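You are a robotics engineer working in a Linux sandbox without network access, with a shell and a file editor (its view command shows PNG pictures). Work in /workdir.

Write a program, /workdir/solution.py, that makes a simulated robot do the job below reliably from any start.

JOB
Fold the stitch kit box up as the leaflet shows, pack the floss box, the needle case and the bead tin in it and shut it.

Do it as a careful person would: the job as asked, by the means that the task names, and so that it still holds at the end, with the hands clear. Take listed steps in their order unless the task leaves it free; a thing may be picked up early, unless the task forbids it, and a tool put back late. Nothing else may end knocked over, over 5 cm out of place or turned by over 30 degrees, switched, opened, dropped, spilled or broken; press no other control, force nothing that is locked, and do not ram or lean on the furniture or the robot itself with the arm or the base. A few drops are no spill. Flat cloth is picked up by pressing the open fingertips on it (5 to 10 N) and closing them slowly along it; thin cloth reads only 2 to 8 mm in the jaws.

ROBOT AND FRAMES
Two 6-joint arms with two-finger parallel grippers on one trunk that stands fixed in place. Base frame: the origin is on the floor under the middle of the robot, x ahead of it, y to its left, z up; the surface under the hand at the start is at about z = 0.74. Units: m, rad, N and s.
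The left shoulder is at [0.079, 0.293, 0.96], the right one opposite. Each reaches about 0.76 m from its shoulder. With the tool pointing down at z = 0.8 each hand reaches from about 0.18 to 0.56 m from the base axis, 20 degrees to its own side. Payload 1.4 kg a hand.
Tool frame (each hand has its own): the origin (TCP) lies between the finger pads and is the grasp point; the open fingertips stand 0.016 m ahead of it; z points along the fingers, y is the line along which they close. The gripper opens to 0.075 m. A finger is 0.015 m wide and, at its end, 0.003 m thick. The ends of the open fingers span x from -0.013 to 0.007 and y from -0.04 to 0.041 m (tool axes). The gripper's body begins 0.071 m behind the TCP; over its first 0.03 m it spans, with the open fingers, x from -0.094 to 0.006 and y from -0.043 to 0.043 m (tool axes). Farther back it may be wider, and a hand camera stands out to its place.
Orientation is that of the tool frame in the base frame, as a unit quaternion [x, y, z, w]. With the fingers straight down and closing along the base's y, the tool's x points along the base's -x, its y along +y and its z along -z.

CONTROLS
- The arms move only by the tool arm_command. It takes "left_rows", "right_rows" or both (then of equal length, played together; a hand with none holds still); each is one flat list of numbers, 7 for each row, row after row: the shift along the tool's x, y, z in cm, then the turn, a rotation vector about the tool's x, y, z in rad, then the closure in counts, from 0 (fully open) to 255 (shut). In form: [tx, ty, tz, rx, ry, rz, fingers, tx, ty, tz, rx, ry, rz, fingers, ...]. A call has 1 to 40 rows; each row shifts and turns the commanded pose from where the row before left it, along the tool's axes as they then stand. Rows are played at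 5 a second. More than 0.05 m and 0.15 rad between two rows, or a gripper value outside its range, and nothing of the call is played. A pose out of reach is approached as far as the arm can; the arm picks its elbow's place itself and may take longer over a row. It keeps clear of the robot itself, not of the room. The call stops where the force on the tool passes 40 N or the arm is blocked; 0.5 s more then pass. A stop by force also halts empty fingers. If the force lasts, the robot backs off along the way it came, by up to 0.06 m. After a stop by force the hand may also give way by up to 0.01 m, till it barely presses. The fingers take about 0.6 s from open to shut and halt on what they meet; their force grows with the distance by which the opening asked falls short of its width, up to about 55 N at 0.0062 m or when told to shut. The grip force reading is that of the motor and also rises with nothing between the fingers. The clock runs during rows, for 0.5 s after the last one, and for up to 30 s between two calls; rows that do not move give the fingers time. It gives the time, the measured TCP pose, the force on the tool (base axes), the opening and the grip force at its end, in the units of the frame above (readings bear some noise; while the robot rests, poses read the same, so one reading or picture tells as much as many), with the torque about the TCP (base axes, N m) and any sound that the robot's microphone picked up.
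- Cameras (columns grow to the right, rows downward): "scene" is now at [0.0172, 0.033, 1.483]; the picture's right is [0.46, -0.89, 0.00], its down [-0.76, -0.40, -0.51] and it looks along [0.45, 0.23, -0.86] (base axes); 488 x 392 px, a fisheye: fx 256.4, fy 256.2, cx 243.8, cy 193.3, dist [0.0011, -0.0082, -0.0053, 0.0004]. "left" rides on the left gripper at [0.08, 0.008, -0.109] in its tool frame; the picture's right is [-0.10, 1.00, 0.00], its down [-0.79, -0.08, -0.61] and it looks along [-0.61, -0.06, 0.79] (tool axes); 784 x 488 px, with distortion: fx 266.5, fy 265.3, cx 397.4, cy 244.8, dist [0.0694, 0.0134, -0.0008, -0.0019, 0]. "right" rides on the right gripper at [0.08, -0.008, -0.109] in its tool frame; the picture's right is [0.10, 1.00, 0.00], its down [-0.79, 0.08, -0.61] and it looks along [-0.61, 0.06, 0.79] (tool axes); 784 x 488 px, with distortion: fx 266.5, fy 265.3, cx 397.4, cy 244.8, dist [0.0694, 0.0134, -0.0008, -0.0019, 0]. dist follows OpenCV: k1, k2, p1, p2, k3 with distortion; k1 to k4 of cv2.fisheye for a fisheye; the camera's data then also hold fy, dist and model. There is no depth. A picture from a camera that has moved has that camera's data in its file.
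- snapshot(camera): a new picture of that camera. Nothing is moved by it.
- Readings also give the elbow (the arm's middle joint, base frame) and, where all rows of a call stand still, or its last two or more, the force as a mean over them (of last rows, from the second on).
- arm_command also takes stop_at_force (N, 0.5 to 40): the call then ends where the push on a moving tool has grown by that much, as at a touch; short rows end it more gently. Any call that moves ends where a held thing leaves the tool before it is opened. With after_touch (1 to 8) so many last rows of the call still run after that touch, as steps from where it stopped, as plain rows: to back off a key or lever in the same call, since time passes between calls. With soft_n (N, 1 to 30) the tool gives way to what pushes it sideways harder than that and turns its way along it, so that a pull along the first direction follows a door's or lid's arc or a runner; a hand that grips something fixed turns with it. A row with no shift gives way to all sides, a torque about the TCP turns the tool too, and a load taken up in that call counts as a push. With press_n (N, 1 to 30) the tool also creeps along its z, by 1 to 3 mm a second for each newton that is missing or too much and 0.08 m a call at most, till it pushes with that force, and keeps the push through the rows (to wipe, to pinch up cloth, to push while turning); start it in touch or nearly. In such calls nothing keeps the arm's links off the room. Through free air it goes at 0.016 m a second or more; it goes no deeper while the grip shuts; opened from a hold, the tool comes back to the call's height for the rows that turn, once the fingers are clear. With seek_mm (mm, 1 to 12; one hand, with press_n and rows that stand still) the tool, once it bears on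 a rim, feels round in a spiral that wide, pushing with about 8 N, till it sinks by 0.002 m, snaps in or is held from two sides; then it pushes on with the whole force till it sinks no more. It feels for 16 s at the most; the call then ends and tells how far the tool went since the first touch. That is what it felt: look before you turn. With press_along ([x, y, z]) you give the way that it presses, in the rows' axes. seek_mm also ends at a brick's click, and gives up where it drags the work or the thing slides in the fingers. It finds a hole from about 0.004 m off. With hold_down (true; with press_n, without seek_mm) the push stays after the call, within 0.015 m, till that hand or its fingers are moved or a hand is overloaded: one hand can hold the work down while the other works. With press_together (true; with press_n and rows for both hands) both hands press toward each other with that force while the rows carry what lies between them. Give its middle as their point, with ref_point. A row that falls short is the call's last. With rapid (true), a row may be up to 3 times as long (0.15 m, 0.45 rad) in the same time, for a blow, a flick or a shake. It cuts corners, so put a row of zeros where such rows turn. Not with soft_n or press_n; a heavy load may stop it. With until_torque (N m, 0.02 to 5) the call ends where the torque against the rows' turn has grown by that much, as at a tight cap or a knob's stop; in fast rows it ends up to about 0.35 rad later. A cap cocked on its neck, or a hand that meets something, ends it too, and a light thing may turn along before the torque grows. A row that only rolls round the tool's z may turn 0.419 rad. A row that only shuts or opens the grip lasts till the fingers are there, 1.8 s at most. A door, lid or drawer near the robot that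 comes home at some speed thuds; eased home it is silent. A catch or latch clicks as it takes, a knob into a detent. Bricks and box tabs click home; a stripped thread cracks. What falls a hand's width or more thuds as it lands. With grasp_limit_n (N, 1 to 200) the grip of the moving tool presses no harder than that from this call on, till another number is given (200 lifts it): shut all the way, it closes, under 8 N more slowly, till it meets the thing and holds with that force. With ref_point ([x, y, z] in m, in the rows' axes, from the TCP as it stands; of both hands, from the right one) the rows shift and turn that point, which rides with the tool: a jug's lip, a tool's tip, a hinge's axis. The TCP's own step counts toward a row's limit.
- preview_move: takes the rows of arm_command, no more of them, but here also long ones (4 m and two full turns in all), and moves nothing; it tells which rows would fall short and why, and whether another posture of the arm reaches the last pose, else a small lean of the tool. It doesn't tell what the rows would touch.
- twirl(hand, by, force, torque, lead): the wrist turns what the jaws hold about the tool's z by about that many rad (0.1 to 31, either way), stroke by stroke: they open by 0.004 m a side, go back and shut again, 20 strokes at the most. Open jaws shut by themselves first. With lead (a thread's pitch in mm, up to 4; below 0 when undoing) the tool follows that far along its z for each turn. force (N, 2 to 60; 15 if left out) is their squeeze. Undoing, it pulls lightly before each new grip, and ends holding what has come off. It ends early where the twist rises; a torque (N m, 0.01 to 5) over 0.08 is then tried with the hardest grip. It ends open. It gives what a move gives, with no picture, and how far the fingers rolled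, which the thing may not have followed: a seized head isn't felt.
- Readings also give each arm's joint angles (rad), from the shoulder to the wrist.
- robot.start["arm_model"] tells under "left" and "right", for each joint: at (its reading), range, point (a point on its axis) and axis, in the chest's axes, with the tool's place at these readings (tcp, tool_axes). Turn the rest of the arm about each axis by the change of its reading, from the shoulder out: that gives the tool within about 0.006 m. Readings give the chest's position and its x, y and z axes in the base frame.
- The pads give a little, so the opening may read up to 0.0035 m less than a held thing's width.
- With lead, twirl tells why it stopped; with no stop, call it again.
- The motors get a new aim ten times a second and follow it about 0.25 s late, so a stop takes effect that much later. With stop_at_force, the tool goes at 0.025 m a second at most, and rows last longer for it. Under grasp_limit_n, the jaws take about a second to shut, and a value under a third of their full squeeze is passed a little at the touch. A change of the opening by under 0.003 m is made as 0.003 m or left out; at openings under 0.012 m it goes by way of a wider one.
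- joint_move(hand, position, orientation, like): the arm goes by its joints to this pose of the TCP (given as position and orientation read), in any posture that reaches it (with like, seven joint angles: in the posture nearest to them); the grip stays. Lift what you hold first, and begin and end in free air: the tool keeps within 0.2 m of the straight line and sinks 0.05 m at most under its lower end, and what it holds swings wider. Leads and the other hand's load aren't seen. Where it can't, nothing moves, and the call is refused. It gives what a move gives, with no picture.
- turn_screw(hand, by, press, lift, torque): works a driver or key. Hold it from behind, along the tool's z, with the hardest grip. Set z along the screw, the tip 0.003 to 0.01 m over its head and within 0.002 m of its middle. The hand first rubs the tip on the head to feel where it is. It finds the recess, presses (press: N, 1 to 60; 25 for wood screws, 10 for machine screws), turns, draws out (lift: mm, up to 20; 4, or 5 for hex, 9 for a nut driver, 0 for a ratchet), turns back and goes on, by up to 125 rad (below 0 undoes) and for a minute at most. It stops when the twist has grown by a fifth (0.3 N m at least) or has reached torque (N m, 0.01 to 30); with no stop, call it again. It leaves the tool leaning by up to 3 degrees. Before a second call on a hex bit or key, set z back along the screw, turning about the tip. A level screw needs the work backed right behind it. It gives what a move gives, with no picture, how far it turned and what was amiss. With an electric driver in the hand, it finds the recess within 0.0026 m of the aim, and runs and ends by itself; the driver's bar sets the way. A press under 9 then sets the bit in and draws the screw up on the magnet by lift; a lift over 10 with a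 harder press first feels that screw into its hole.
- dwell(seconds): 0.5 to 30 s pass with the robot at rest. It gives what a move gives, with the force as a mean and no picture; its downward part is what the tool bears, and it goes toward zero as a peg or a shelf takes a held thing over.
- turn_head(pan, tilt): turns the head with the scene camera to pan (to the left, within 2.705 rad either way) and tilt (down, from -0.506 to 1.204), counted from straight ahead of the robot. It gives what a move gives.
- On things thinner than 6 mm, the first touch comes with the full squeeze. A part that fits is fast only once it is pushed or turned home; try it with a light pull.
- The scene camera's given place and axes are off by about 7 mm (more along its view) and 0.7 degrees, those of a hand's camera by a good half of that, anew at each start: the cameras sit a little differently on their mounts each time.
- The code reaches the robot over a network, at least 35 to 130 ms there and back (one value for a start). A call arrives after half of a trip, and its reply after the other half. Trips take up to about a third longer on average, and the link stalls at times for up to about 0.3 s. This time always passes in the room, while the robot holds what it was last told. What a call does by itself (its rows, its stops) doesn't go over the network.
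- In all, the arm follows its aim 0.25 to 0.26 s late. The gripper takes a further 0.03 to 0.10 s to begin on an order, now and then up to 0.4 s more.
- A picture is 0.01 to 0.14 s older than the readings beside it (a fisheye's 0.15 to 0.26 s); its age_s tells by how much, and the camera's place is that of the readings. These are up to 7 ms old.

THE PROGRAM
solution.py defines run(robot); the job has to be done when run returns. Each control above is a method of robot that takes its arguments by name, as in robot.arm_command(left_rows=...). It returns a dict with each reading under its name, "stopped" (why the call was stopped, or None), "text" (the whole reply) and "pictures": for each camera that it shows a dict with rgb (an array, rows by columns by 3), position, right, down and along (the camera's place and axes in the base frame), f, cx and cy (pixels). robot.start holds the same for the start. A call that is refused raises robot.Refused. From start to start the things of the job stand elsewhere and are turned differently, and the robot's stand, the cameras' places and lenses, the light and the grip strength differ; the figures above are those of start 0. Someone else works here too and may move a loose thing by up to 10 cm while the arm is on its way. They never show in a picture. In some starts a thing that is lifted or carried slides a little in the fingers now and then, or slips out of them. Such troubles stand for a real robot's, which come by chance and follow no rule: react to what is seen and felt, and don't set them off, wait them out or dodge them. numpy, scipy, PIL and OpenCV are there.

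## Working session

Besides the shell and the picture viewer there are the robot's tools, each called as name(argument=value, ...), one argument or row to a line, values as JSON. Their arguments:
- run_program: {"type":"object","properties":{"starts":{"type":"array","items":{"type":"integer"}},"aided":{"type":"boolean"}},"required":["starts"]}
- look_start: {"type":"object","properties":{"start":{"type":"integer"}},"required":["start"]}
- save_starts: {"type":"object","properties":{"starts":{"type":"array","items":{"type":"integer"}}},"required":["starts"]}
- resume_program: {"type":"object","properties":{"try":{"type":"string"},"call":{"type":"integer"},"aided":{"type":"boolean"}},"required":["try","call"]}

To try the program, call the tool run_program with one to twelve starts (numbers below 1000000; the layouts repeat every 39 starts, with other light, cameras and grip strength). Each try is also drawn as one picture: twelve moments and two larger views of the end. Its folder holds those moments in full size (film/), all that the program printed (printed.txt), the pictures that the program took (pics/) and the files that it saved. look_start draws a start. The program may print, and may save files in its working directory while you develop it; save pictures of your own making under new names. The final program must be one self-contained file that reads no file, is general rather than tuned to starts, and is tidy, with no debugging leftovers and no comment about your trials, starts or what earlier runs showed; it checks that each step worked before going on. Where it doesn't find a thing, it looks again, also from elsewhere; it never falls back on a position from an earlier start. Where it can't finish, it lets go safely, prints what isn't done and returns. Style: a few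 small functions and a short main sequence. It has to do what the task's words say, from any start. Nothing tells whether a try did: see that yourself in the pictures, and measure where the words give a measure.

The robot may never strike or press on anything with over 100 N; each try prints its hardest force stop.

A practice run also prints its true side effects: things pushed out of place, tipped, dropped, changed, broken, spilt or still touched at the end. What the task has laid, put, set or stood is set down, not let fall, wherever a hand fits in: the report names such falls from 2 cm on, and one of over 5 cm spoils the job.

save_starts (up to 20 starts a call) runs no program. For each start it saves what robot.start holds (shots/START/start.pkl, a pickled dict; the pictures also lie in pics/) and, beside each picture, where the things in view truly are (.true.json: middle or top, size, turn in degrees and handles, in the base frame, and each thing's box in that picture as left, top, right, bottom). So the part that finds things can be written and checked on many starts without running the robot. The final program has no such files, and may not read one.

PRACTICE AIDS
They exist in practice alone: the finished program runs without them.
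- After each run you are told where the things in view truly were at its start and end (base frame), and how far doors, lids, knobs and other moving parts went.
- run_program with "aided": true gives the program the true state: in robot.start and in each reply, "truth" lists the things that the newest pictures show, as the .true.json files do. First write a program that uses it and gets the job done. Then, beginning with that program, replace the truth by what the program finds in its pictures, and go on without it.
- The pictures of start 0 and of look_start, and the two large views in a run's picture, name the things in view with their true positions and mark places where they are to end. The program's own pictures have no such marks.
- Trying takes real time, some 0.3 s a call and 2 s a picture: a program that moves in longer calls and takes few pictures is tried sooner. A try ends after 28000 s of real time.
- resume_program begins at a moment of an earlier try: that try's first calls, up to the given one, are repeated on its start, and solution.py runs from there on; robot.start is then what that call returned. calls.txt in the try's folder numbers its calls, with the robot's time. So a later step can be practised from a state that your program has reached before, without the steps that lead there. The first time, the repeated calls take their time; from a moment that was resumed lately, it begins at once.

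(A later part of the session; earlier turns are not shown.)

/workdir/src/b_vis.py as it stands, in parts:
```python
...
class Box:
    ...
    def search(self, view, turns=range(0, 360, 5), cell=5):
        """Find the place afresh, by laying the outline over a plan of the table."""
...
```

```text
truly, parts that move: stitch kit box left side turns from 90 (shut) to 0 (open) degrees: 0 at the start, 0 to 158.4 on the way, 89.6 at the end; stitch kit box left front ear turns from 90 (shut) to 0 (open) degrees: -0 at the start, -70.7 to 151.5 on the way, 89.6 at the end; stitch kit box front wall turns from 90 (shut) to 0 (open) degrees: -0 at the start, -0 to 90.5 on the way, 89.4 at the end; stitch kit box wall top turns from 90 (shut) to 0 (open) degrees: -0 at the start, -0 to 97.9 on the way, 84.8 at the end; stitch kit box inner wall turns from 90 (shut) to 0 (open) degrees: 0 at the start, 0 to 109.6 on the way, 94.3 at the end; stitch kit box left back ear turns from 90 (shut) to 0 (open) degrees: 0 at the start, -70.7 to 172 on the way, 92.1 at the end; stitch kit box back wall turns from 90 (shut) to 0 (open) degrees: -0 at the start, -1 to 90.6 on the way, 87.7 at the end; stitch kit box right side turns from 90 (shut) to 0 (open) degrees: 0 at the start, 0 to 158.1 on the way, 89.8 at the end
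The box is folded, packed and shut.

start 1999: the program ran to its end; ended at 889 s after 415 calls; force stops 0; side effects: none; picture: runs/082_start1999/film.png
truly, at the start (base frame, m): stitch kit box middle [0.488, 0.161, 0.741], turned 20.0 degrees; floss box middle [0.42, -0.067, 0.75], turned -179.0 degrees; stitch kit box inside top [0.487, 0.162, 0.743], turned 20.0 degrees; needle case middle [0.658, 0.004, 0.748], turned 132.0 degrees; bead tin middle [0.672, -0.085, 0.749], turned -88.0 degrees; stitch kit box left side middle [0.383, 0.123, 0.741], turned to 0.0 degrees (shut 90.0, open 0.0); stitch kit box left back ear middle [0.351, 0.213, 0.741], turned to 0.0 degrees (shut 90.0, open 0.0); stitch kit box left front ear middle [0.416, 0.032, 0.741], turned to -0.0 degrees (shut 90.0, open 0.0); stitch kit box left lid wing middle [0.329, 0.305, 0.741], turned to 0.0 degrees (shut 90.0, open 0.0); stitch kit box back wall middle [0.455, 0.251, 0.741], turned to -0.0 degrees (shut 90.0, open 0.0); stitch kit box front wall middle [0.52, 0.07, 0.741], turned to -0.0 degrees (shut 90.0, open 0.0); stitch kit box lid middle [0.425, 0.336, 0.741], turned to -0.0 degrees (shut 90.0, open 0.0); stitch kit box wall top middle [0.529, 0.045, 0.741], turned to -0.0 degrees (shut 90.0, open 0.0); stitch kit box inner wall middle [0.538, 0.019, 0.741], turned to 0.0 degrees (shut 90.0, open 0.0); stitch kit box right side middle [0.592, 0.198, 0.741], turned to 0.0 degrees (shut 90.0, open 0.0); stitch kit box right back ear middle [0.559, 0.288, 0.741], turned to 0.0 degrees (shut 90.0, open 0.0)
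truly, at the end (base frame, m): stitch kit box middle [0.403, -0.022, 0.741], turned 10.0 degrees; stitch kit box inside top [0.403, -0.02, 0.743], turned 10.0 degrees; stitch kit box wall top middle [0.415, -0.089, 0.79], turned to 83.3 degrees (shut 90.0, open 0.0); stitch kit box front wall middle [0.415, -0.092, 0.766], turned to 89.4 degrees (shut 90.0, open 0.0); stitch kit box inner wall middle [0.414, -0.085, 0.767], turned to 95.8 degrees (shut 90.0, open 0.0); stitch kit box lid flap middle [0.413, -0.081, 0.77], turned to 87.3 degrees (shut 90.0, open 0.0); stitch kit box back wall middle [0.391, 0.05, 0.766], turned to 87.5 degrees (shut 90.0, open 0.0); stitch kit box left side middle [0.318, -0.036, 0.766], turned to 89.7 degrees (shut 90.0, open 0.0); stitch kit box left lid wing middle [0.322, -0.032, 0.772], turned to 90.9 degrees (shut 90.0, open 0.0); stitch kit box left back ear middle [0.333, 0.035, 0.766], turned to 90.8 degrees (shut 90.0, open 0.0); stitch kit box right back ear middle [0.45, 0.056, 0.765], turned to 90.1 degrees (shut 90.0, open 0.0); stitch kit box lid middle [0.402, -0.015, 0.79], turned to 92.4 degrees (shut 90.0, open 0.0); stitch kit box right lid wing middle [0.482, -0.004, 0.772], turned to 93.2 degrees (shut 90.0, open 0.0); stitch kit box right side middle [0.488, -0.007, 0.766], turned to 90.2 degrees (shut 90.0, open 0.0)
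truly, parts that move: stitch kit box left side turns from 90 (shut) to 0 (open) degrees: 0 at the start, 0 to 159.9 on the way, 89.7 at the end; stitch kit box left back ear turns from 90 (shut) to 0 (open) degrees: 0 at the start, -75.5 to 172 on the way, 90.8 at the end; stitch kit box left front ear turns from 90 (shut) to 0 (open) degrees: -0 at the start, -75.5 to 152.1 on the way, 89.6 at the end; stitch kit box left lid wing turns from 90 (shut) to 0 (open) degrees: 0 at the start, -1.3 to 153.3 on the way, 90.9 at the end; stitch kit box back wall turns from 90 (shut) to 0 (open) degrees: -0 at the start, -1.4 to 90.7 on the way, 87.5 at the end; stitch kit box front wall turns from 90 (shut) to 0 (open) degrees: -0 at the start, -0.1 to 90.5 on the way, 89.4 at the end; stitch kit box lid turns from 90 (shut) to 0 (open) degrees: -0 at the start, -1.5 to 94 on the way, 92.4 at the end; stitch kit box wall top turns from 90 (shut) to 0 (open) degrees: -0 at the start, -0 to 97.8 on the way, 83.3 at the end
Setback (fold the front over the ears): stopped in row 30 (right hand): the arm was blocked (hand on something outside); the commanded pose is now the measured one
The box is folded, packed and shut.

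start 2002: the program ran to its end; ended at 823 s after 386 calls; force stops 0; side effects: none; picture: runs/082_start2002/film.png
truly, at the start (base frame, m): stitch kit box middle [0.438, 0.245, 0.741], turned -20.0 degrees; floss box middle [0.462, -0.071, 0.75], turned -98.0 degrees; stitch kit box inside top [0.439, 0.246, 0.743], turned -20.0 degrees; needle case middle [0.372, -0.025, 0.748], turned 26.0 degrees; bead tin middle [0.249, -0.107, 0.749], turned -54.0 degrees; stitch kit box left front ear middle [0.301, 0.19, 0.741], turned to -0.0 degrees (shut 90.0, open 0.0); stitch kit box left side middle [0.334, 0.282, 0.741], turned to 0.0 degrees (shut 90.0, open 0.0); stitch kit box front wall middle [0.406, 0.154, 0.741], turned to -0.0 degrees (shut 90.0, open 0.0); stitch kit box wall top middle [0.397, 0.129, 0.741], turned to -0.0 degrees (shut 90.0, open 0.0); stitch kit box inner wall middle [0.388, 0.103, 0.741], turned to 0.0 degrees (shut 90.0, open 0.0); stitch kit box left back ear middle [0.366, 0.371, 0.741], turned to 0.0 degrees (shut 90.0, open 0.0); stitch kit box back wall middle [0.471, 0.335, 0.741], turned to -0.0 degrees (shut 90.0, open 0.0); stitch kit box right front ear middle [0.51, 0.116, 0.741], turned to -0.0 degrees (shut 90.0, open 0.0); stitch kit box right side middle [0.543, 0.207, 0.741], turned to 0.0 degrees (shut 90.0, open 0.0); stitch kit box left lid wing middle [0.408, 0.456, 0.741], turned to 0.0 degrees (shut 90.0, open 0.0); stitch kit box right back ear middle [0.574, 0.297, 0.741], turned to 0.0 degrees (shut 90.0, open 0.0)
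truly, at the end (base frame, m): stitch kit box middle [0.407, -0.017, 0.741], turned 9.0 degrees; stitch kit box inside top [0.407, -0.015, 0.743], turned 9.0 degrees; stitch kit box wall top middle [0.419, -0.085, 0.79], turned to 84.9 degrees (shut 90.0, open 0.0); stitch kit box front wall middle [0.419, -0.088, 0.766], turned to 89.4 degrees (shut 90.0, open 0.0); stitch kit box inner wall middle [0.418, -0.081, 0.766], turned to 94.2 degrees (shut 90.0, open 0.0); stitch kit box lid flap middle [0.417, -0.076, 0.771], turned to 87.3 degrees (shut 90.0, open 0.0); stitch kit box back wall middle [0.396, 0.055, 0.766], turned to 87.4 degrees (shut 90.0, open 0.0); stitch kit box left back ear middle [0.338, 0.041, 0.765], turned to 90.1 degrees (shut 90.0, open 0.0); stitch kit box left side middle [0.322, -0.031, 0.766], turned to 90.1 degrees (shut 90.0, open 0.0); stitch kit box left lid wing middle [0.326, -0.026, 0.772], turned to 90.8 degrees (shut 90.0, open 0.0); stitch kit box right back ear middle [0.455, 0.06, 0.766], turned to 90.2 degrees (shut 90.0, open 0.0); stitch kit box lid middle [0.406, -0.01, 0.79], turned to 92.2 degrees (shut 90.0, open 0.0); stitch kit box right lid wing middle [0.487, 0.0, 0.772], turned to 93.3 degrees (shut 90.0, open 0.0); stitch kit box right side middle [0.493, -0.003, 0.766], turned to 89.7 degrees (shut 90.0, open 0.0); leaflet middle [0.751, 0.289, 0.873], turned -86.0 degrees; cotton reel middle [0.746, -0.32, 0.768], turned -90.0 degrees
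truly, parts that move: stitch kit box left front ear turns from 90 (shut) to 0 (open) degrees: -0 at the start, -73.2 to 153.3 on the way, 89.6 at the end; stitch kit box left side turns from 90 (shut) to 0 (open) degrees: 0 at the start, 0 to 159.2 on the way, 90.1 at the end; stitch kit box front wall turns from 90 (shut) to 0 (open) degrees: -0 at the start, -0 to 90.5 on the way, 89.4 at the end; stitch kit box wall top turns from 90 (shut) to 0 (open) degrees: -0 at the start, -0 to 96.9 on the way, 84.9 at the end; stitch kit box inner wall turns from 90 (shut) to 0 (open) degrees: 0 at the start, 0 to 109.4 on the way, 94.2 at the end; stitch kit box left back ear turns from 90 (shut) to 0 (open) degrees: 0 at the start, -73.2 to 172 on the way, 90.1 at the end; stitch kit box back wall turns from 90 (shut) to 0 (open) degrees: -0 at the start, -1 to 90.8 on the way, 87.4 at the end; stitch kit box right front ear turns from 90 (shut) to 0 (open) degrees: -0 at the start, -63.5 to 147.9 on the way, 89.6 at the end
The box is folded, packed and shut.

start 2005: the program ran to its end; ended at 824 s after 386 calls; force stops 0; side effects: none; picture: runs/082_start2005/film.png
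truly, at the start (base frame, m): stitch kit box middle [0.462, 0.213, 0.741], turned -24.0 degrees; floss box middle [0.57, -0.056, 0.75], turned -163.0 degrees; stitch kit box inside top [0.462, 0.215, 0.743], turned -24.0 degrees; needle case middle [0.449, -0.035, 0.748], turned 128.0 degrees; bead tin middle [0.32, -0.009, 0.749], turned -123.0 degrees; stitch kit box left front ear middle [0.321, 0.169, 0.741], turned to -0.0 degrees (shut 90.0, open 0.0); stitch kit box left side middle [0.361, 0.258, 0.741], turned to 0.0 degrees (shut 90.0, open 0.0); stitch kit box wall top middle [0.412, 0.101, 0.741], turned to -0.0 degrees (shut 90.0, open 0.0); stitch kit box front wall middle [0.423, 0.126, 0.741], turned to -0.0 degrees (shut 90.0, open 0.0); stitch kit box inner wall middle [0.401, 0.076, 0.741], turned to 0.0 degrees (shut 90.0, open 0.0); stitch kit box left back ear middle [0.4, 0.345, 0.741], turned to 0.0 degrees (shut 90.0, open 0.0); stitch kit box right front ear middle [0.523, 0.079, 0.741], turned to -0.0 degrees (shut 90.0, open 0.0); stitch kit box back wall middle [0.501, 0.301, 0.741], turned to -0.0 degrees (shut 90.0, open 0.0); stitch kit box right side middle [0.563, 0.168, 0.741], turned to 0.0 degrees (shut 90.0, open 0.0); stitch kit box left lid wing middle [0.447, 0.427, 0.741], turned to 0.0 degrees (shut 90.0, open 0.0); stitch kit box right back ear middle [0.601, 0.255, 0.741], turned to 0.0 degrees (shut 90.0, open 0.0)
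truly, at the end (base frame, m): stitch kit box middle [0.395, -0.017, 0.741], turned 9.0 degrees; stitch kit box inside top [0.395, -0.016, 0.743], turned 9.0 degrees; stitch kit box wall top middle [0.406, -0.085, 0.79], turned to 84.6 degrees (shut 90.0, open 0.0); stitch kit box front wall middle [0.407, -0.088, 0.766], turned to 89.4 degrees (shut 90.0, open 0.0); stitch kit box inner wall middle [0.406, -0.081, 0.767], turned to 94.5 degrees (shut 90.0, open 0.0); stitch kit box lid flap middle [0.405, -0.077, 0.765], turned to 85.1 degrees (shut 90.0, open 0.0); stitch kit box back wall middle [0.384, 0.055, 0.766], turned to 87.6 degrees (shut 90.0, open 0.0); stitch kit box left back ear middle [0.326, 0.04, 0.765], turned to 90.8 degrees (shut 90.0, open 0.0); stitch kit box left side middle [0.31, -0.031, 0.766], turned to 90.8 degrees (shut 90.0, open 0.0); stitch kit box left lid wing middle [0.314, -0.025, 0.769], turned to 92.6 degrees (shut 90.0, open 0.0); stitch kit box right back ear middle [0.444, 0.059, 0.766], turned to 90.5 degrees (shut 90.0, open 0.0); stitch kit box lid middle [0.394, -0.01, 0.787], turned to 94.6 degrees (shut 90.0, open 0.0); stitch kit box right lid wing middle [0.475, 0.0, 0.769], turned to 92.7 degrees (shut 90.0, open 0.0); stitch kit box right side middle [0.481, -0.004, 0.766], turned to 89.7 degrees (shut 90.0, open 0.0); leaflet middle [0.769, 0.217, 0.873], turned -101.0 degrees
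truly, parts that move: stitch kit box left front ear turns from 90 (shut) to 0 (open) degrees: -0 at the start, -31.2 to 148.6 on the way, 89.6 at the end; stitch kit box left side turns from 90 (shut) to 0 (open) degrees: 0 at the start, 0 to 147.5 on the way, 90.8 at the end; stitch kit box wall top turns from 90 (shut) to 0 (open) degrees: -0 at the start, -0 to 97.7 on the way, 84.6 at the end; stitch kit box front wall turns from 90 (shut) to 0 (open) degrees: -0 at the start, -0 to 90.5 on the way, 89.4 at the end; stitch kit box inner wall turns from 90 (shut) to 0 (open) degrees: 0 at the start, 0 to 109.4 on the way, 94.5 at the end; stitch kit box left back ear turns from 90 (shut) to 0 (open) degrees: 0 at the start, -31.1 to 172 on the way, 90.8 at the end; stitch kit box right front ear turns from 90 (shut) to 0 (open) degrees: -0 at the start, -32.2 to 147.7 on the way, 89.6 at the end; stitch kit box back wall turns from 90 (shut) to 0 (open) degrees: -0 at the start, -0.9 to 90.8 on the way, 87.6 at the end
The box is folded, packed and shut.

start 2010: the program ran to its end; ended at 786 s after 367 calls; force stops 0; side effects: none; picture: runs/082_start2010/film.png
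truly, at the start (base frame, m): stitch kit box middle [0.363, 0.151, 0.741], turned 161.0 degrees; floss box middle [0.555, -0.205, 0.75], turned 1.0 degrees; stitch kit box inside top [0.363, 0.15, 0.743], turned 161.0 degrees; needle case middle [0.439, -0.165, 0.748], turned 149.0 degrees; bead tin middle [0.285, -0.236, 0.749], turned -87.0 degrees; stitch kit box right back ear middle [0.228, 0.098, 0.741], turned to 0.0 degrees (shut 90.0, open 0.0); stitch kit box back wall middle [0.332, 0.061, 0.741], turned to -0.0 degrees (shut 90.0, open 0.0); stitch kit box right lid wing middle [0.206, 0.006, 0.741], turned to 0.0 degrees (shut 90.0, open 0.0); stitch kit box lid middle [0.301, -0.024, 0.741], turned to 0.0 degrees (shut 90.0, open 0.0); stitch kit box right side middle [0.259, 0.188, 0.741], turned to 0.0 degrees (shut 90.0, open 0.0); stitch kit box lid flap middle [0.273, -0.106, 0.741], turned to 0.0 degrees (shut 90.0, open 0.0); stitch kit box left back ear middle [0.436, 0.025, 0.741], turned to 0.0 degrees (shut 90.0, open 0.0); stitch kit box left lid wing middle [0.395, -0.061, 0.741], turned to 0.0 degrees (shut 90.0, open 0.0); stitch kit box left side middle [0.468, 0.114, 0.741], turned to 0.0 degrees (shut 90.0, open 0.0); stitch kit box right front ear middle [0.292, 0.28, 0.741], turned to -0.0 degrees (shut 90.0, open 0.0); stitch kit box front wall middle [0.395, 0.242, 0.741], turned to -0.0 degrees (shut 90.0, open 0.0)
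truly, at the end (base frame, m): stitch kit box middle [0.401, -0.021, 0.741], turned 9.0 degrees; stitch kit box inside top [0.401, -0.019, 0.743], turned 9.0 degrees; stitch kit box wall top middle [0.412, -0.089, 0.79], turned to 85.8 degrees (shut 90.0, open 0.0); stitch kit box front wall middle [0.412, -0.092, 0.766], turned to 89.4 degrees (shut 90.0, open 0.0); stitch kit box inner wall middle [0.411, -0.085, 0.766], turned to 93.4 degrees (shut 90.0, open 0.0); stitch kit box lid flap middle [0.41, -0.081, 0.769], turned to 87.3 degrees (shut 90.0, open 0.0); stitch kit box back wall middle [0.39, 0.051, 0.766], turned to 87.9 degrees (shut 90.0, open 0.0); stitch kit box left back ear middle [0.333, 0.035, 0.765], turned to 95.0 degrees (shut 90.0, open 0.0); stitch kit box left side middle [0.316, -0.034, 0.766], turned to 91.1 degrees (shut 90.0, open 0.0); stitch kit box left lid wing middle [0.32, -0.029, 0.771], turned to 91.8 degrees (shut 90.0, open 0.0); stitch kit box right back ear middle [0.45, 0.054, 0.765], turned to 94.0 degrees (shut 90.0, open 0.0); stitch kit box lid middle [0.4, -0.014, 0.789], turned to 92.4 degrees (shut 90.0, open 0.0); stitch kit box right lid wing middle [0.481, -0.005, 0.771], turned to 93.4 degrees (shut 90.0, open 0.0); stitch kit box right side middle [0.487, -0.008, 0.766], turned to 89.9 degrees (shut 90.0, open 0.0)
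truly, parts that move: stitch kit box right back ear turns from 90 (shut) to 0 (open) degrees: 0 at the start, -55.4 to 163.1 on the way, 94 at the end; stitch kit box back wall turns from 90 (shut) to 0 (open) degrees: -0 at the start, -1 to 90.8 on the way, 87.9 at the end; stitch kit box right lid wing turns from 90 (shut) to 0 (open) degrees: 0 at the start, 0 to 157 on the way, 93.4 at the end; stitch kit box lid turns from 90 (shut) to 0 (open) degrees: 0 at the start, -0.5 to 92.7 on the way, 92.4 at the end; stitch kit box right side turns from 90 (shut) to 0 (open) degrees: 0 at the start, 0 to 154 on the way, 89.9 at the end; stitch kit box lid flap turns from 90 (shut) to 0 (open) degrees: 0 at the start, -16.7 to 128.6 on the way, 87.3 at the end; stitch kit box left back ear turns from 90 (shut) to 0 (open) degrees: 0 at the start, -30.5 to 172 on the way, 95 at the end; stitch kit box left lid wing turns from 90 (shut) to 0 (open) degrees: 0 at the start, -1 to 154.2 on the way, 91.8 at the end
The box is folded, packed and shut.

start 2014: the program ran to its end; ended at 816 s after 379 calls; force stops 0; side effects: none; picture: runs/082_start2014/film.png
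truly, at the start (base frame, m): stitch kit box middle [0.412, 0.194, 0.741], turned -150.0 degrees; floss box middle [0.589, -0.162, 0.75], turned 17.0 degrees; stitch kit box inside top [0.412, 0.193, 0.743], turned -150.0 degrees; needle case middle [0.301, -0.124, 0.748], turned -76.0 degrees; bead tin middle [0.313, -0.021, 0.749], turned 101.0 degrees; stitch kit box right side middle [0.316, 0.139, 0.741], turned to 0.0 degrees (shut 90.0, open 0.0); stitch kit box right back ear middle [0.364, 0.057, 0.741], turned to 0.0 degrees (shut 90.0, open 0.0); stitch kit box right front ear middle [0.267, 0.223, 0.741], turned to -0.0 degrees (shut 90.0, open 0.0); stitch kit box back wall middle [0.46, 0.111, 0.741], turned to -0.0 degrees (shut 90.0, open 0.0); stitch kit box right lid wing middle [0.42, -0.02, 0.741], turned to 0.0 degrees (shut 90.0, open 0.0); stitch kit box front wall middle [0.364, 0.277, 0.741], turned to -0.0 degrees (shut 90.0, open 0.0); stitch kit box wall top middle [0.35, 0.301, 0.741], turned to -0.0 degrees (shut 90.0, open 0.0); stitch kit box inner wall middle [0.337, 0.324, 0.741], turned to 0.0 degrees (shut 90.0, open 0.0); stitch kit box lid middle [0.505, 0.033, 0.741], turned to 0.0 degrees (shut 90.0, open 0.0); stitch kit box left side middle [0.507, 0.25, 0.741], turned to 0.0 degrees (shut 90.0, open 0.0); stitch kit box left back ear middle [0.555, 0.167, 0.741], turned to 0.0 degrees (shut 90.0, open 0.0)
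truly, at the end (base frame, m): stitch kit box middle [0.404, -0.019, 0.741], turned 9.0 degrees; stitch kit box inside top [0.404, -0.017, 0.743], turned 9.0 degrees; stitch kit box wall top middle [0.416, -0.087, 0.79], turned to 85.6 degrees (shut 90.0, open 0.0); stitch kit box front wall middle [0.416, -0.09, 0.766], turned to 89.4 degrees (shut 90.0, open 0.0); stitch kit box inner wall middle [0.415, -0.083, 0.766], turned to 93.6 degrees (shut 90.0, open 0.0); stitch kit box lid flap middle [0.414, -0.079, 0.77], turned to 87.5 degrees (shut 90.0, open 0.0); stitch kit box back wall middle [0.393, 0.053, 0.766], turned to 87.7 degrees (shut 90.0, open 0.0); stitch kit box left back ear middle [0.335, 0.037, 0.766], turned to 92.6 degrees (shut 90.0, open 0.0); stitch kit box left side middle [0.319, -0.033, 0.766], turned to 89.6 degrees (shut 90.0, open 0.0); stitch kit box left lid wing middle [0.323, -0.028, 0.771], turned to 90.9 degrees (shut 90.0, open 0.0); stitch kit box right back ear middle [0.452, 0.057, 0.766], turned to 92.6 degrees (shut 90.0, open 0.0); stitch kit box lid middle [0.403, -0.012, 0.79], turned to 92.2 degrees (shut 90.0, open 0.0); stitch kit box right lid wing middle [0.484, -0.002, 0.771], turned to 92.3 degrees (shut 90.0, open 0.0); stitch kit box right side middle [0.49, -0.005, 0.766], turned to 89.6 degrees (shut 90.0, open 0.0); leaflet middle [0.719, 0.275, 0.873], turned -72.0 degrees
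truly, parts that move: stitch kit box right side turns from 90 (shut) to 0 (open) degrees: 0 at the start, 0 to 147.2 on the way, 89.6 at the end; stitch kit box right back ear turns from 90 (shut) to 0 (open) degrees: 0 at the start, -29.6 to 165.7 on the way, 92.6 at the end; stitch kit box right front ear turns from 90 (shut) to 0 (open) degrees: -0 at the start, -29.6 to 149.4 on the way, 89.6 at the end; stitch kit box back wall turns from 90 (shut) to 0 (open) degrees: -0 at the start, -1 to 90.8 on the way, 87.7 at the end; stitch kit box right lid wing turns from 90 (shut) to 0 (open) degrees: 0 at the start, 0 to 156.8 on the way, 92.3 at the end; stitch kit box front wall turns from 90 (shut) to 0 (open) degrees: -0 at the start, -0 to 90.6 on the way, 89.4 at the end; stitch kit box wall top turns from 90 (shut) to 0 (open) degrees: -0 at the start, -0 to 94.1 on the way, 85.6 at the end; stitch kit box inner wall turns from 90 (shut) to 0 (open) degrees: 0 at the start, -0.1 to 101 on the way, 93.6 at the end
The box is folded, packed and shut.

start 2017: the program ran to its end; ended at 801 s after 373 calls; force stops 0; side effects: none; picture: runs/082_start2017/film.png
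truly, at the start (base frame, m): stitch kit box middle [0.363, 0.304, 0.741], turned -178.0 degrees; floss box middle [0.354, -0.146, 0.75], turned -149.0 degrees; stitch kit box inside top [0.363, 0.302, 0.743], turned -178.0 degrees; needle case middle [0.633, -0.051, 0.748], turned 33.0 degrees; bead tin middle [0.376, -0.031, 0.749], turned -89.0 degrees; stitch kit box right back ear middle [0.256, 0.205, 0.741], turned to 0.0 degrees (shut 90.0, open 0.0); stitch kit box right side middle [0.253, 0.3, 0.741], turned to 0.0 degrees (shut 90.0, open 0.0); stitch kit box back wall middle [0.366, 0.208, 0.741], turned to -0.0 degrees (shut 90.0, open 0.0); stitch kit box right lid wing middle [0.269, 0.112, 0.741], turned to 0.0 degrees (shut 90.0, open 0.0); stitch kit box lid middle [0.369, 0.118, 0.741], turned to 0.0 degrees (shut 90.0, open 0.0); stitch kit box right front ear middle [0.25, 0.398, 0.741], turned to -0.0 degrees (shut 90.0, open 0.0); stitch kit box front wall middle [0.36, 0.399, 0.741], turned to -0.0 degrees (shut 90.0, open 0.0); stitch kit box left back ear middle [0.477, 0.212, 0.741], turned to 0.0 degrees (shut 90.0, open 0.0); stitch kit box left side middle [0.474, 0.307, 0.741], turned to 0.0 degrees (shut 90.0, open 0.0); stitch kit box wall top middle [0.36, 0.427, 0.741], turned to -0.0 degrees (shut 90.0, open 0.0); stitch kit box inner wall middle [0.359, 0.454, 0.741], turned to 0.0 degrees (shut 90.0, open 0.0)
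truly, at the end (base frame, m): stitch kit box middle [0.399, -0.015, 0.741], turned 9.0 degrees; stitch kit box inside top [0.399, -0.013, 0.743], turned 9.0 degrees; stitch kit box wall top middle [0.41, -0.083, 0.79], turned to 84.7 degrees (shut 90.0, open 0.0); stitch kit box front wall middle [0.41, -0.086, 0.766], turned to 89.4 degrees (shut 90.0, open 0.0); stitch kit box inner wall middle [0.409, -0.079, 0.766], turned to 94.4 degrees (shut 90.0, open 0.0); stitch kit box lid flap middle [0.409, -0.074, 0.769], turned to 86.8 degrees (shut 90.0, open 0.0); stitch kit box back wall middle [0.388, 0.057, 0.766], turned to 87.4 degrees (shut 90.0, open 0.0); stitch kit box left back ear middle [0.33, 0.043, 0.766], turned to 90.2 degrees (shut 90.0, open 0.0); stitch kit box left side middle [0.314, -0.028, 0.766], turned to 89.8 degrees (shut 90.0, open 0.0); stitch kit box right back ear middle [0.448, 0.062, 0.765], turned to 90.0 degrees (shut 90.0, open 0.0); stitch kit box left lid wing middle [0.318, -0.023, 0.771], turned to 92.1 degrees (shut 90.0, open 0.0); stitch kit box lid middle [0.398, -0.008, 0.789], turned to 92.9 degrees (shut 90.0, open 0.0); stitch kit box right lid wing middle [0.479, 0.002, 0.771], turned to 93.0 degrees (shut 90.0, open 0.0); stitch kit box right side middle [0.485, -0.002, 0.766], turned to 89.9 degrees (shut 90.0, open 0.0); leaflet middle [0.729, 0.292, 0.873], turned -87.0 degrees; cotton reel middle [0.746, -0.32, 0.768], turned -90.0 degrees
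truly, parts that move: stitch kit box right back ear turns from 90 (shut) to 0 (open) degrees: 0 at the start, -71 to 164.7 on the way, 90 at the end; stitch kit box right side turns from 90 (shut) to 0 (open) degrees: 0 at the start, 0 to 158.5 on the way, 89.9 at the end; stitch kit box back wall turns from 90 (shut) to 0 (open) degrees: -0 at the start, -1 to 90.8 on the way, 87.4 at the end; stitch kit box right lid wing turns from 90 (shut) to 0 (open) degrees: 0 at the start, -0.1 to 156.4 on the way, 93 at the end; stitch kit box lid turns from 90 (shut) to 0 (open) degrees: 0 at the start, -0.4 to 93.2 on the way, 92.9 at the end; stitch kit box right front ear turns from 90 (shut) to 0 (open) degrees: -0 at the start, -71 to 156.9 on the way, 89.6 at the end; stitch kit box front wall turns from 90 (shut) to 0 (open) degrees: -0 at the start, -0 to 90.5 on the way, 89.4 at the end; stitch kit box left back ear turns from 90 (shut) to 0 (open) degrees: 0 at the start, -72.3 to 172 on the way, 90.2 at the end
The box is folded, packed and shut.

start 2018: the program ran to its end; ended at 855 s after 390 calls; force stops 0; side effects: none; picture: runs/082_start2018/film.png
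truly, at the start (base frame, m): stitch kit box middle [0.35, 0.064, 0.741], turned -142.0 degrees; floss box middle [0.269, -0.297, 0.75], turned 59.0 degrees; stitch kit box inside top [0.351, 0.063, 0.743], turned -142.0 degrees; needle case middle [0.456, -0.246, 0.748], turned 178.0 degrees; bead tin middle [0.281, -0.165, 0.749], turned 53.0 degrees; stitch kit box right side middle [0.263, -0.004, 0.741], turned to 0.0 degrees (shut 90.0, open 0.0); stitch kit box right front ear middle [0.203, 0.073, 0.741], turned to -0.0 degrees (shut 90.0, open 0.0); stitch kit box front wall middle [0.291, 0.14, 0.741], turned to -0.0 degrees (shut 90.0, open 0.0); stitch kit box right back ear middle [0.321, -0.079, 0.741], turned to 0.0 degrees (shut 90.0, open 0.0); stitch kit box wall top middle [0.274, 0.161, 0.741], turned to -0.0 degrees (shut 90.0, open 0.0); stitch kit box back wall middle [0.409, -0.011, 0.741], turned to -0.0 degrees (shut 90.0, open 0.0); stitch kit box inner wall middle [0.258, 0.183, 0.741], turned to 0.0 degrees (shut 90.0, open 0.0); stitch kit box left side middle [0.437, 0.132, 0.741], turned to 0.0 degrees (shut 90.0, open 0.0); stitch kit box right lid wing middle [0.387, -0.147, 0.741], turned to 0.0 degrees (shut 90.0, open 0.0); stitch kit box left front ear middle [0.377, 0.209, 0.741], turned to -0.0 degrees (shut 90.0, open 0.0); stitch kit box lid middle [0.465, -0.083, 0.741], turned to 0.0 degrees (shut 90.0, open 0.0)
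truly, at the end (base frame, m): stitch kit box middle [0.405, 0.011, 0.741], turned 10.0 degrees; floss box middle [0.43, 0.04, 0.753], turned 9.0 degrees; stitch kit box inside top [0.405, 0.013, 0.743], turned 10.0 degrees; needle case middle [0.451, -0.009, 0.751], turned -173.0 degrees; bead tin middle [0.437, -0.44, 0.749], turned 0.0 degrees; stitch kit box lid flap middle [0.366, 0.238, 0.841], turned to 76.2 degrees (shut 90.0, open 0.0); stitch kit box left lid wing middle [0.296, 0.164, 0.81], turned to 90.7 degrees (shut 90.0, open 0.0); stitch kit box lid middle [0.375, 0.183, 0.792], turned to -0.6 degrees (shut 90.0, open 0.0); stitch kit box right lid wing middle [0.456, 0.192, 0.81], turned to 94.1 degrees (shut 90.0, open 0.0); stitch kit box back wall middle [0.389, 0.103, 0.752], turned to 26.6 degrees (shut 90.0, open 0.0); stitch kit box wall top middle [0.417, -0.056, 0.789], turned to 94.0 degrees (shut 90.0, open 0.0); stitch kit box left back ear middle [0.335, 0.064, 0.766], turned to 99.2 degrees (shut 90.0, open 0.0); stitch kit box front wall middle [0.417, -0.06, 0.766], turned to 89.4 degrees (shut 90.0, open 0.0); stitch kit box right back ear middle [0.452, 0.088, 0.765], turned to 90.8 degrees (shut 90.0, open 0.0); stitch kit box inner wall middle [0.416, -0.053, 0.765], turned to 85.1 degrees (shut 90.0, open 0.0); stitch kit box left side middle [0.32, -0.004, 0.766], turned to 89.8 degrees (shut 90.0, open 0.0)
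truly, parts that move: stitch kit box right side turns from 90 (shut) to 0 (open) degrees: 0 at the start, 0 to 158.6 on the way, 90.2 at the end; stitch kit box right front ear turns from 90 (shut) to 0 (open) degrees: -0 at the start, -71.2 to 155.3 on the way, 89.6 at the end; stitch kit box front wall turns from 90 (shut) to 0 (open) degrees: -0 at the start, -0 to 90.5 on the way, 89.4 at the end; stitch kit box right back ear turns from 90 (shut) to 0 (open) degrees: 0 at the start, -71.2 to 166.8 on the way, 90.8 at the end; stitch kit box wall top turns from 90 (shut) to 0 (open) degrees: -0 at the start, -0.1 to 97.6 on the way, 94 at the end; stitch kit box back wall turns from 90 (shut) to 0 (open) degrees: -0 at the start, -1 to 39.7 on the way, 26.6 at the end; stitch kit box inner wall turns from 90 (shut) to 0 (open) degrees: 0 at the start, 0 to 100.5 on the way, 85.1 at the end; stitch kit box left side turns from 90 (shut) to 0 (open) degrees: 0 at the start, 0 to 159.4 on the way, 89.8 at the end
Setback (pack the needle case): the needle case lies askew
Setback (pack the needle case): the needle case is not in the fingers
Setback (pack the needle case): the needle case is not in the fingers
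Setback (pack the needle case): the needle case is not in the fingers
Setback (pack the needle case): the needle case is not in the fingers
Setback (pack the needle case): the needle case is not in the fingers
Not done: pack the needle case; pack the bead tin; shut the lid

start 2022: the program ran to its end; ended at 828 s after 373 calls; force stops 0; side effects: none; picture: runs/082_start2022/film.png
truly, at the start (base frame, m): stitch kit box middle [0.405, 0.108, 0.741], turned -25.0 degrees; floss box middle [0.542, -0.07, 0.75], turned 65.0 degrees; stitch kit box inside top [0.405, 0.11, 0.743], turned -25.0 degrees; needle case middle [0.444, -0.215, 0.748], turned -78.0 degrees; bead tin middle [0.282, -0.113, 0.749], turned 76.0 degrees; stitch kit box left side middle [0.304, 0.155, 0.741], turned to 0.0 degrees (shut 90.0, open 0.0); stitch kit box left front ear middle [0.263, 0.067, 0.741], turned to -0.0 degrees (shut 90.0, open 0.0); stitch kit box inner wall middle [0.341, -0.028, 0.741], turned to 0.0 degrees (shut 90.0, open 0.0); stitch kit box front wall middle [0.364, 0.021, 0.741], turned to -0.0 degrees (shut 90.0, open 0.0); stitch kit box wall top middle [0.353, -0.003, 0.741], turned to -0.0 degrees (shut 90.0, open 0.0); stitch kit box left back ear middle [0.345, 0.241, 0.741], turned to 0.0 degrees (shut 90.0, open 0.0); stitch kit box back wall middle [0.445, 0.195, 0.741], turned to -0.0 degrees (shut 90.0, open 0.0); stitch kit box right front ear middle [0.464, -0.027, 0.741], turned to -0.0 degrees (shut 90.0, open 0.0); stitch kit box right side middle [0.505, 0.061, 0.741], turned to 0.0 degrees (shut 90.0, open 0.0); stitch kit box left lid wing middle [0.394, 0.322, 0.741], turned to 0.0 degrees (shut 90.0, open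 0.0); stitch kit box lid middle [0.483, 0.277, 0.741], turned to 0.0 degrees (shut 90.0, open 0.0)
truly, at the end (base frame, m): stitch kit box middle [0.403, -0.012, 0.741], turned 8.0 degrees; stitch kit box inside top [0.402, -0.01, 0.743], turned 8.0 degrees; stitch kit box wall top middle [0.413, -0.079, 0.79], turned to 85.8 degrees (shut 90.0, open 0.0); stitch kit box front wall middle [0.413, -0.083, 0.766], turned to 89.4 degrees (shut 90.0, open 0.0); stitch kit box inner wall middle [0.412, -0.076, 0.766], turned to 93.4 degrees (shut 90.0, open 0.0); stitch kit box lid flap middle [0.412, -0.071, 0.769], turned to 87.3 degrees (shut 90.0, open 0.0); stitch kit box back wall middle [0.392, 0.06, 0.766], turned to 87.9 degrees (shut 90.0, open 0.0); stitch kit box left back ear middle [0.334, 0.045, 0.766], turned to 93.6 degrees (shut 90.0, open 0.0); stitch kit box left side middle [0.317, -0.024, 0.766], turned to 89.8 degrees (shut 90.0, open 0.0); stitch kit box right back ear middle [0.452, 0.064, 0.766], turned to 92.2 degrees (shut 90.0, open 0.0); stitch kit box left lid wing middle [0.322, -0.02, 0.771], turned to 92.2 degrees (shut 90.0, open 0.0); stitch kit box lid middle [0.402, -0.005, 0.789], turned to 92.5 degrees (shut 90.0, open 0.0); stitch kit box right lid wing middle [0.482, 0.004, 0.771], turned to 94.0 degrees (shut 90.0, open 0.0); stitch kit box right side middle [0.488, 0.001, 0.766], turned to 89.8 degrees (shut 90.0, open 0.0)
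truly, parts that move: stitch kit box left side turns from 90 (shut) to 0 (open) degrees: 0 at the start, 0 to 157.8 on the way, 89.8 at the end; stitch kit box left front ear turns from 90 (shut) to 0 (open) degrees: -0 at the start, -68.2 to 146.3 on the way, 89.6 at the end; stitch kit box inner wall turns from 90 (shut) to 0 (open) degrees: 0 at the start, -1.4 to 100.3 on the way, 93.4 at the end; stitch kit box front wall turns from 90 (shut) to 0 (open) degrees: -0 at the start, -0 to 90.5 on the way, 89.4 at the end; stitch kit box wall top turns from 90 (shut) to 0 (open) degrees: -0 at the start, -0.1 to 97.4 on the way, 85.8 at the end; stitch kit box left back ear turns from 90 (shut) to 0 (open) degrees: 0 at the start, -68.2 to 172 on the way, 93.6 at the end; stitch kit box back wall turns from 90 (shut) to 0 (open) degrees: -0 at the start, -1 to 90.7 on the way, 87.9 at the end; stitch kit box right front ear turns from 90 (shut) to 0 (open) degrees: -0 at the start, -68.3 to 151.7 on the way, 89.6 at the end
The box is folded, packed and shut.

start 2025: the program ran to its end; ended at 794 s after 372 calls; force stops 0; side effects: none; picture: runs/082_start2025/film.png
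truly, at the start (base frame, m): stitch kit box middle [0.515, 0.222, 0.741], turned -10.0 degrees; floss box middle [0.47, -0.132, 0.75], turned 14.0 degrees; stitch kit box inside top [0.515, 0.223, 0.743], turned -10.0 degrees; needle case middle [0.436, -0.021, 0.748], turned 35.0 degrees; bead tin middle [0.32, -0.03, 0.749], turned -20.0 degrees; stitch kit box left side middle [0.406, 0.24, 0.741], turned to 0.0 degrees (shut 90.0, open 0.0); stitch kit box left front ear middle [0.389, 0.144, 0.741], turned to -0.0 degrees (shut 90.0, open 0.0); stitch kit box left back ear middle [0.422, 0.334, 0.741], turned to 0.0 degrees (shut 90.0, open 0.0); stitch kit box front wall middle [0.499, 0.127, 0.741], turned to -0.0 degrees (shut 90.0, open 0.0); stitch kit box wall top middle [0.494, 0.1, 0.741], turned to -0.0 degrees (shut 90.0, open 0.0); stitch kit box inner wall middle [0.49, 0.074, 0.741], turned to 0.0 degrees (shut 90.0, open 0.0); stitch kit box back wall middle [0.531, 0.316, 0.741], turned to -0.0 degrees (shut 90.0, open 0.0); stitch kit box left lid wing middle [0.448, 0.425, 0.741], turned to 0.0 degrees (shut 90.0, open 0.0); stitch kit box lid middle [0.546, 0.405, 0.741], turned to 0.0 degrees (shut 90.0, open 0.0); stitch kit box right side middle [0.624, 0.203, 0.741], turned to 0.0 degrees (shut 90.0, open 0.0); stitch kit box right front ear middle [0.607, 0.107, 0.741], turned to -0.0 degrees (shut 90.0, open 0.0)
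truly, at the end (base frame, m): stitch kit box middle [0.399, -0.016, 0.741], turned 9.0 degrees; stitch kit box inside top [0.398, -0.014, 0.743], turned 9.0 degrees; stitch kit box wall top middle [0.409, -0.083, 0.79], turned to 87.2 degrees (shut 90.0, open 0.0); stitch kit box front wall middle [0.41, -0.087, 0.766], turned to 89.4 degrees (shut 90.0, open 0.0); stitch kit box inner wall middle [0.409, -0.079, 0.766], turned to 92.0 degrees (shut 90.0, open 0.0); stitch kit box lid flap middle [0.408, -0.075, 0.77], turned to 87.6 degrees (shut 90.0, open 0.0); stitch kit box back wall middle [0.388, 0.056, 0.766], turned to 88.0 degrees (shut 90.0, open 0.0); stitch kit box left back ear middle [0.33, 0.04, 0.765], turned to 94.8 degrees (shut 90.0, open 0.0); stitch kit box left side middle [0.313, -0.029, 0.766], turned to 89.9 degrees (shut 90.0, open 0.0); stitch kit box left lid wing middle [0.317, -0.025, 0.771], turned to 90.9 degrees (shut 90.0, open 0.0); stitch kit box right back ear middle [0.447, 0.059, 0.766], turned to 94.8 degrees (shut 90.0, open 0.0); stitch kit box lid middle [0.398, -0.009, 0.789], turned to 92.1 degrees (shut 90.0, open 0.0); stitch kit box right lid wing middle [0.478, 0.001, 0.771], turned to 93.9 degrees (shut 90.0, open 0.0); stitch kit box right side middle [0.484, -0.002, 0.766], turned to 89.9 degrees (shut 90.0, open 0.0)
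truly, parts that move: stitch kit box left side turns from 90 (shut) to 0 (open) degrees: 0 at the start, 0 to 150.8 on the way, 89.9 at the end; stitch kit box left front ear turns from 90 (shut) to 0 (open) degrees: -0 at the start, -44.3 to 148.2 on the way, 89.6 at the end; stitch kit box left back ear turns from 90 (shut) to 0 (open) degrees: 0 at the start, -44.3 to 172 on the way, 94.8 at the end; stitch kit box front wall turns from 90 (shut) to 0 (open) degrees: -0 at the start, -0 to 90.5 on the way, 89.4 at the end; stitch kit box wall top turns from 90 (shut) to 0 (open) degrees: -0 at the start, -0.1 to 97.9 on the way, 87.2 at the end; stitch kit box inner wall turns from 90 (shut) to 0 (open) degrees: 0 at the start, 0 to 100.1 on the way, 92 at the end; stitch kit box back wall turns from 90 (shut) to 0 (open) degrees: -0 at the start, -1 to 90.8 on the way, 88 at the end; stitch kit box left lid wing turns from 90 (shut) to 0 (open) degrees: 0 at the start, -0.9 to 154.5 on the way, 90.9 at the end
The box is folded, packed and shut.
```

```bash
cd /workdir; tail -75 runs/082_start2018/calls.txt | tr '\n' ';' | cut -c1-2500; echo; ls runs/082_start2018/pics | grep png | tail -30 | tr '\n' ' '; cat my/pics.py
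```

```text
316 686.5 s arm_command;317 688.8 s arm_command;318 691.4 s arm_command;319 694.1 s arm_command;320 696.3 s dwell;321 696.4 s snapshot;322 700.5 s arm_command;323 700.6 s snapshot;324 704.0 s arm_command;325 706.2 s dwell;326 706.4 s snapshot;327 711.9 s arm_command;328 713.1 s arm_command;329 717.5 s arm_command;330 719.7 s dwell;331 719.9 s snapshot;332 721.1 s arm_command;333 723.4 s arm_command;334 725.7 s arm_command;335 728.3 s arm_command;336 730.5 s dwell;337 730.7 s snapshot;338 733.0 s arm_command;339 735.3 s arm_command;340 737.6 s arm_command;341 737.7 s snapshot;342 740.5 s arm_command;343 740.6 s snapshot;344 744.2 s arm_command;345 746.4 s dwell;346 746.5 s snapshot;347 753.2 s arm_command;348 755.3 s arm_command;349 758.4 s arm_command;350 760.9 s arm_command;351 761.0 s snapshot;352 763.7 s arm_command;353 763.9 s snapshot;354 767.4 s arm_command;355 769.6 s dwell;356 769.7 s snapshot;357 776.3 s arm_command;358 778.6 s arm_command;359 781.6 s arm_command;360 784.2 s arm_command;361 784.4 s snapshot;362 787.0 s arm_command;363 787.1 s snapshot;364 790.7 s arm_command;365 792.9 s dwell;366 793.0 s snapshot;367 799.8 s arm_command;368 802.1 s arm_command;369 804.8 s arm_command;370 807.4 s arm_command;371 807.5 s snapshot;372 810.3 s arm_command;373 810.4 s snapshot;374 814.2 s arm_command;375 816.4 s dwell;376 816.5 s snapshot;377 823.2 s arm_command;378 825.5 s arm_command;379 828.9 s arm_command;380 831.5 s arm_command;381 831.6 s snapshot;382 834.3 s arm_command;383 834.5 s snapshot;384 838.2 s arm_command;385 840.4 s dwell;386 840.6 s snapshot;387 847.5 s arm_command;388 849.8 s arm_command;389 852.5 s arm_command;390 854.8 s arm_command;

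321_left.png 326_scene.png 328_left.png 332_scene.png 334_left.png 339_scene.png 341_left.png 346_scene.png 349_right.png 354_right.png 360_right.png 362_scene.png 365_right.png 370_right.png 376_right.png 381_scene.png 383_scene.png 386_right.png 391_scene.png 393_scene.png 396_right.png 401_scene.png 403_scene.png 406_right.png 411_scene.png 413_scene.png 416_right.png 421_scene.png 423_scene.png 426_right.png import sys,glob,cv2,numpy as np
# pics.py RUN cols n1 n2 ... : program pictures by call number (scene ones are cropped)
def files(run):
    a=run.split(':'); d=glob.glob(f'/workdir/runs/{int(a[0]):03d}_start'+(a[1] if len(a)>1 else '*'))[0]
    calls=[int(l.split()[0]) for l in open(d+'/calls.txt') if 'snapshot' in l]
    fs=[f for f in sorted(glob.glob(d+'/pics/*.png')) if '/000_' not in f]
    return dict(zip(calls[::-1],fs[::-1]))
if __name__=='__main__':
    F=files(sys.argv[1]); cols=int(sys.argv[2]); W={1:784,2:700,3:500,4:380}[cols]; ims=[]
    for n in sys.argv[3:]:
        f=F[int(n)]; im=cv2.imread(f)
        im=im[110:280,110:382] if 'scene' in f else cv2.rotate(im,cv2.ROTATE_180)
        im=cv2.resize(im,(W,W*488//784),interpolation=cv2.INTER_CUBIC if 'scene' in f else cv2.INTER_AREA); cv2.putText(im,n+' '+f.split('_')[-1][:-4],(5,18),0,0.6,(0,255,255),2); ims.append(im)
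    while len(ims)%cols: ims.append(ims[0]*0)
    cv2.imwrite('/workdir/my/a.png',np.vstack([np.hstack(ims[i:i+cols]) for i in range(0,len(ims),cols)]))
```

```bash
cd /workdir; python3 my/pics.py 082:2018 3 321 323 326 331 337 343 346 356 386
```

```text
(no output)
```

View /workdir/my/a.png

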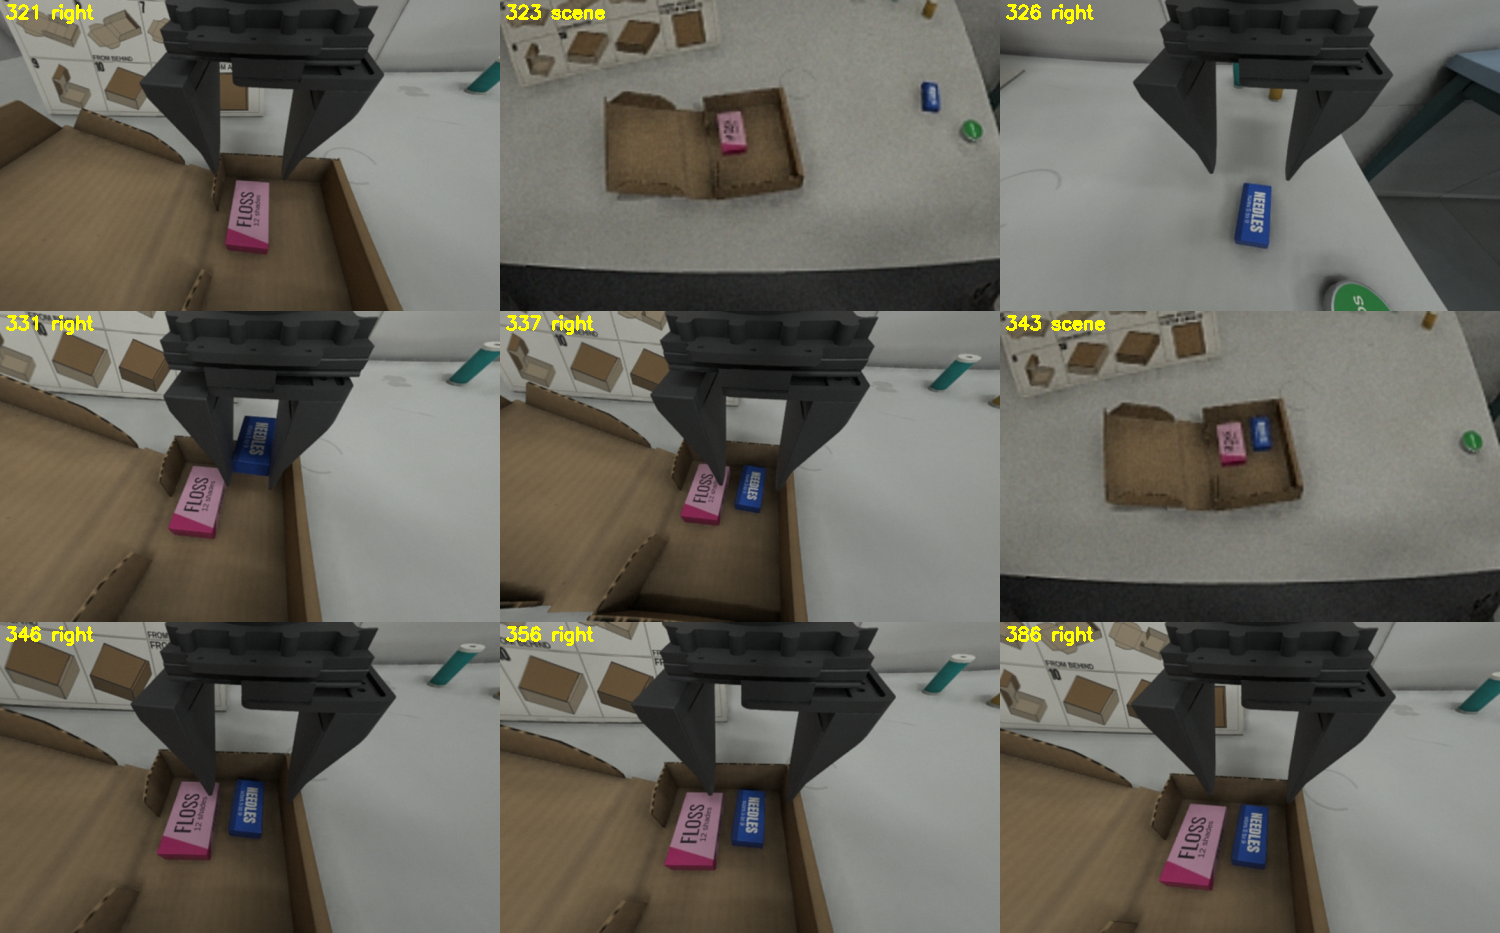

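```bash
cd /workdir; grep -h " held " runs/07[0-9]_*/log.txt runs/08*/log.txt runs/06[5-9]_*/log.txt 2>/dev/null | wc -l;  grep " held None" runs/07[0-9]_*/log.txt runs/08*/log.txt runs/06[5-9]_*/log.txt 2>/dev/null | cut -c1-220 | head -30; grep -h "askew" runs/0[678]*/printed.txt | sort | uniq -c; grep -l askew runs/0[678]*/printed.txt;  python3 - <<'EOF'
import re,glob,numpy as np
for f in sorted(glob.glob('/workdir/runs/0[678]*/log.txt')):
    for l in open(f):
        m=re.search(r' held \[([^\]]*)\] \[([^\]]*)\]',l)
        if m:
            a=np.array(m[1].split(),float); b=np.array(m[2].split(),float)
            if np.hypot(*(a-b)[:2])>11: print(f.split('/')[-2], l.strip()[:200])
EOF
```

```text
204
      1 Setback (pack the needle case): the needle case lies askew
runs/082_start2018/printed.txt
```

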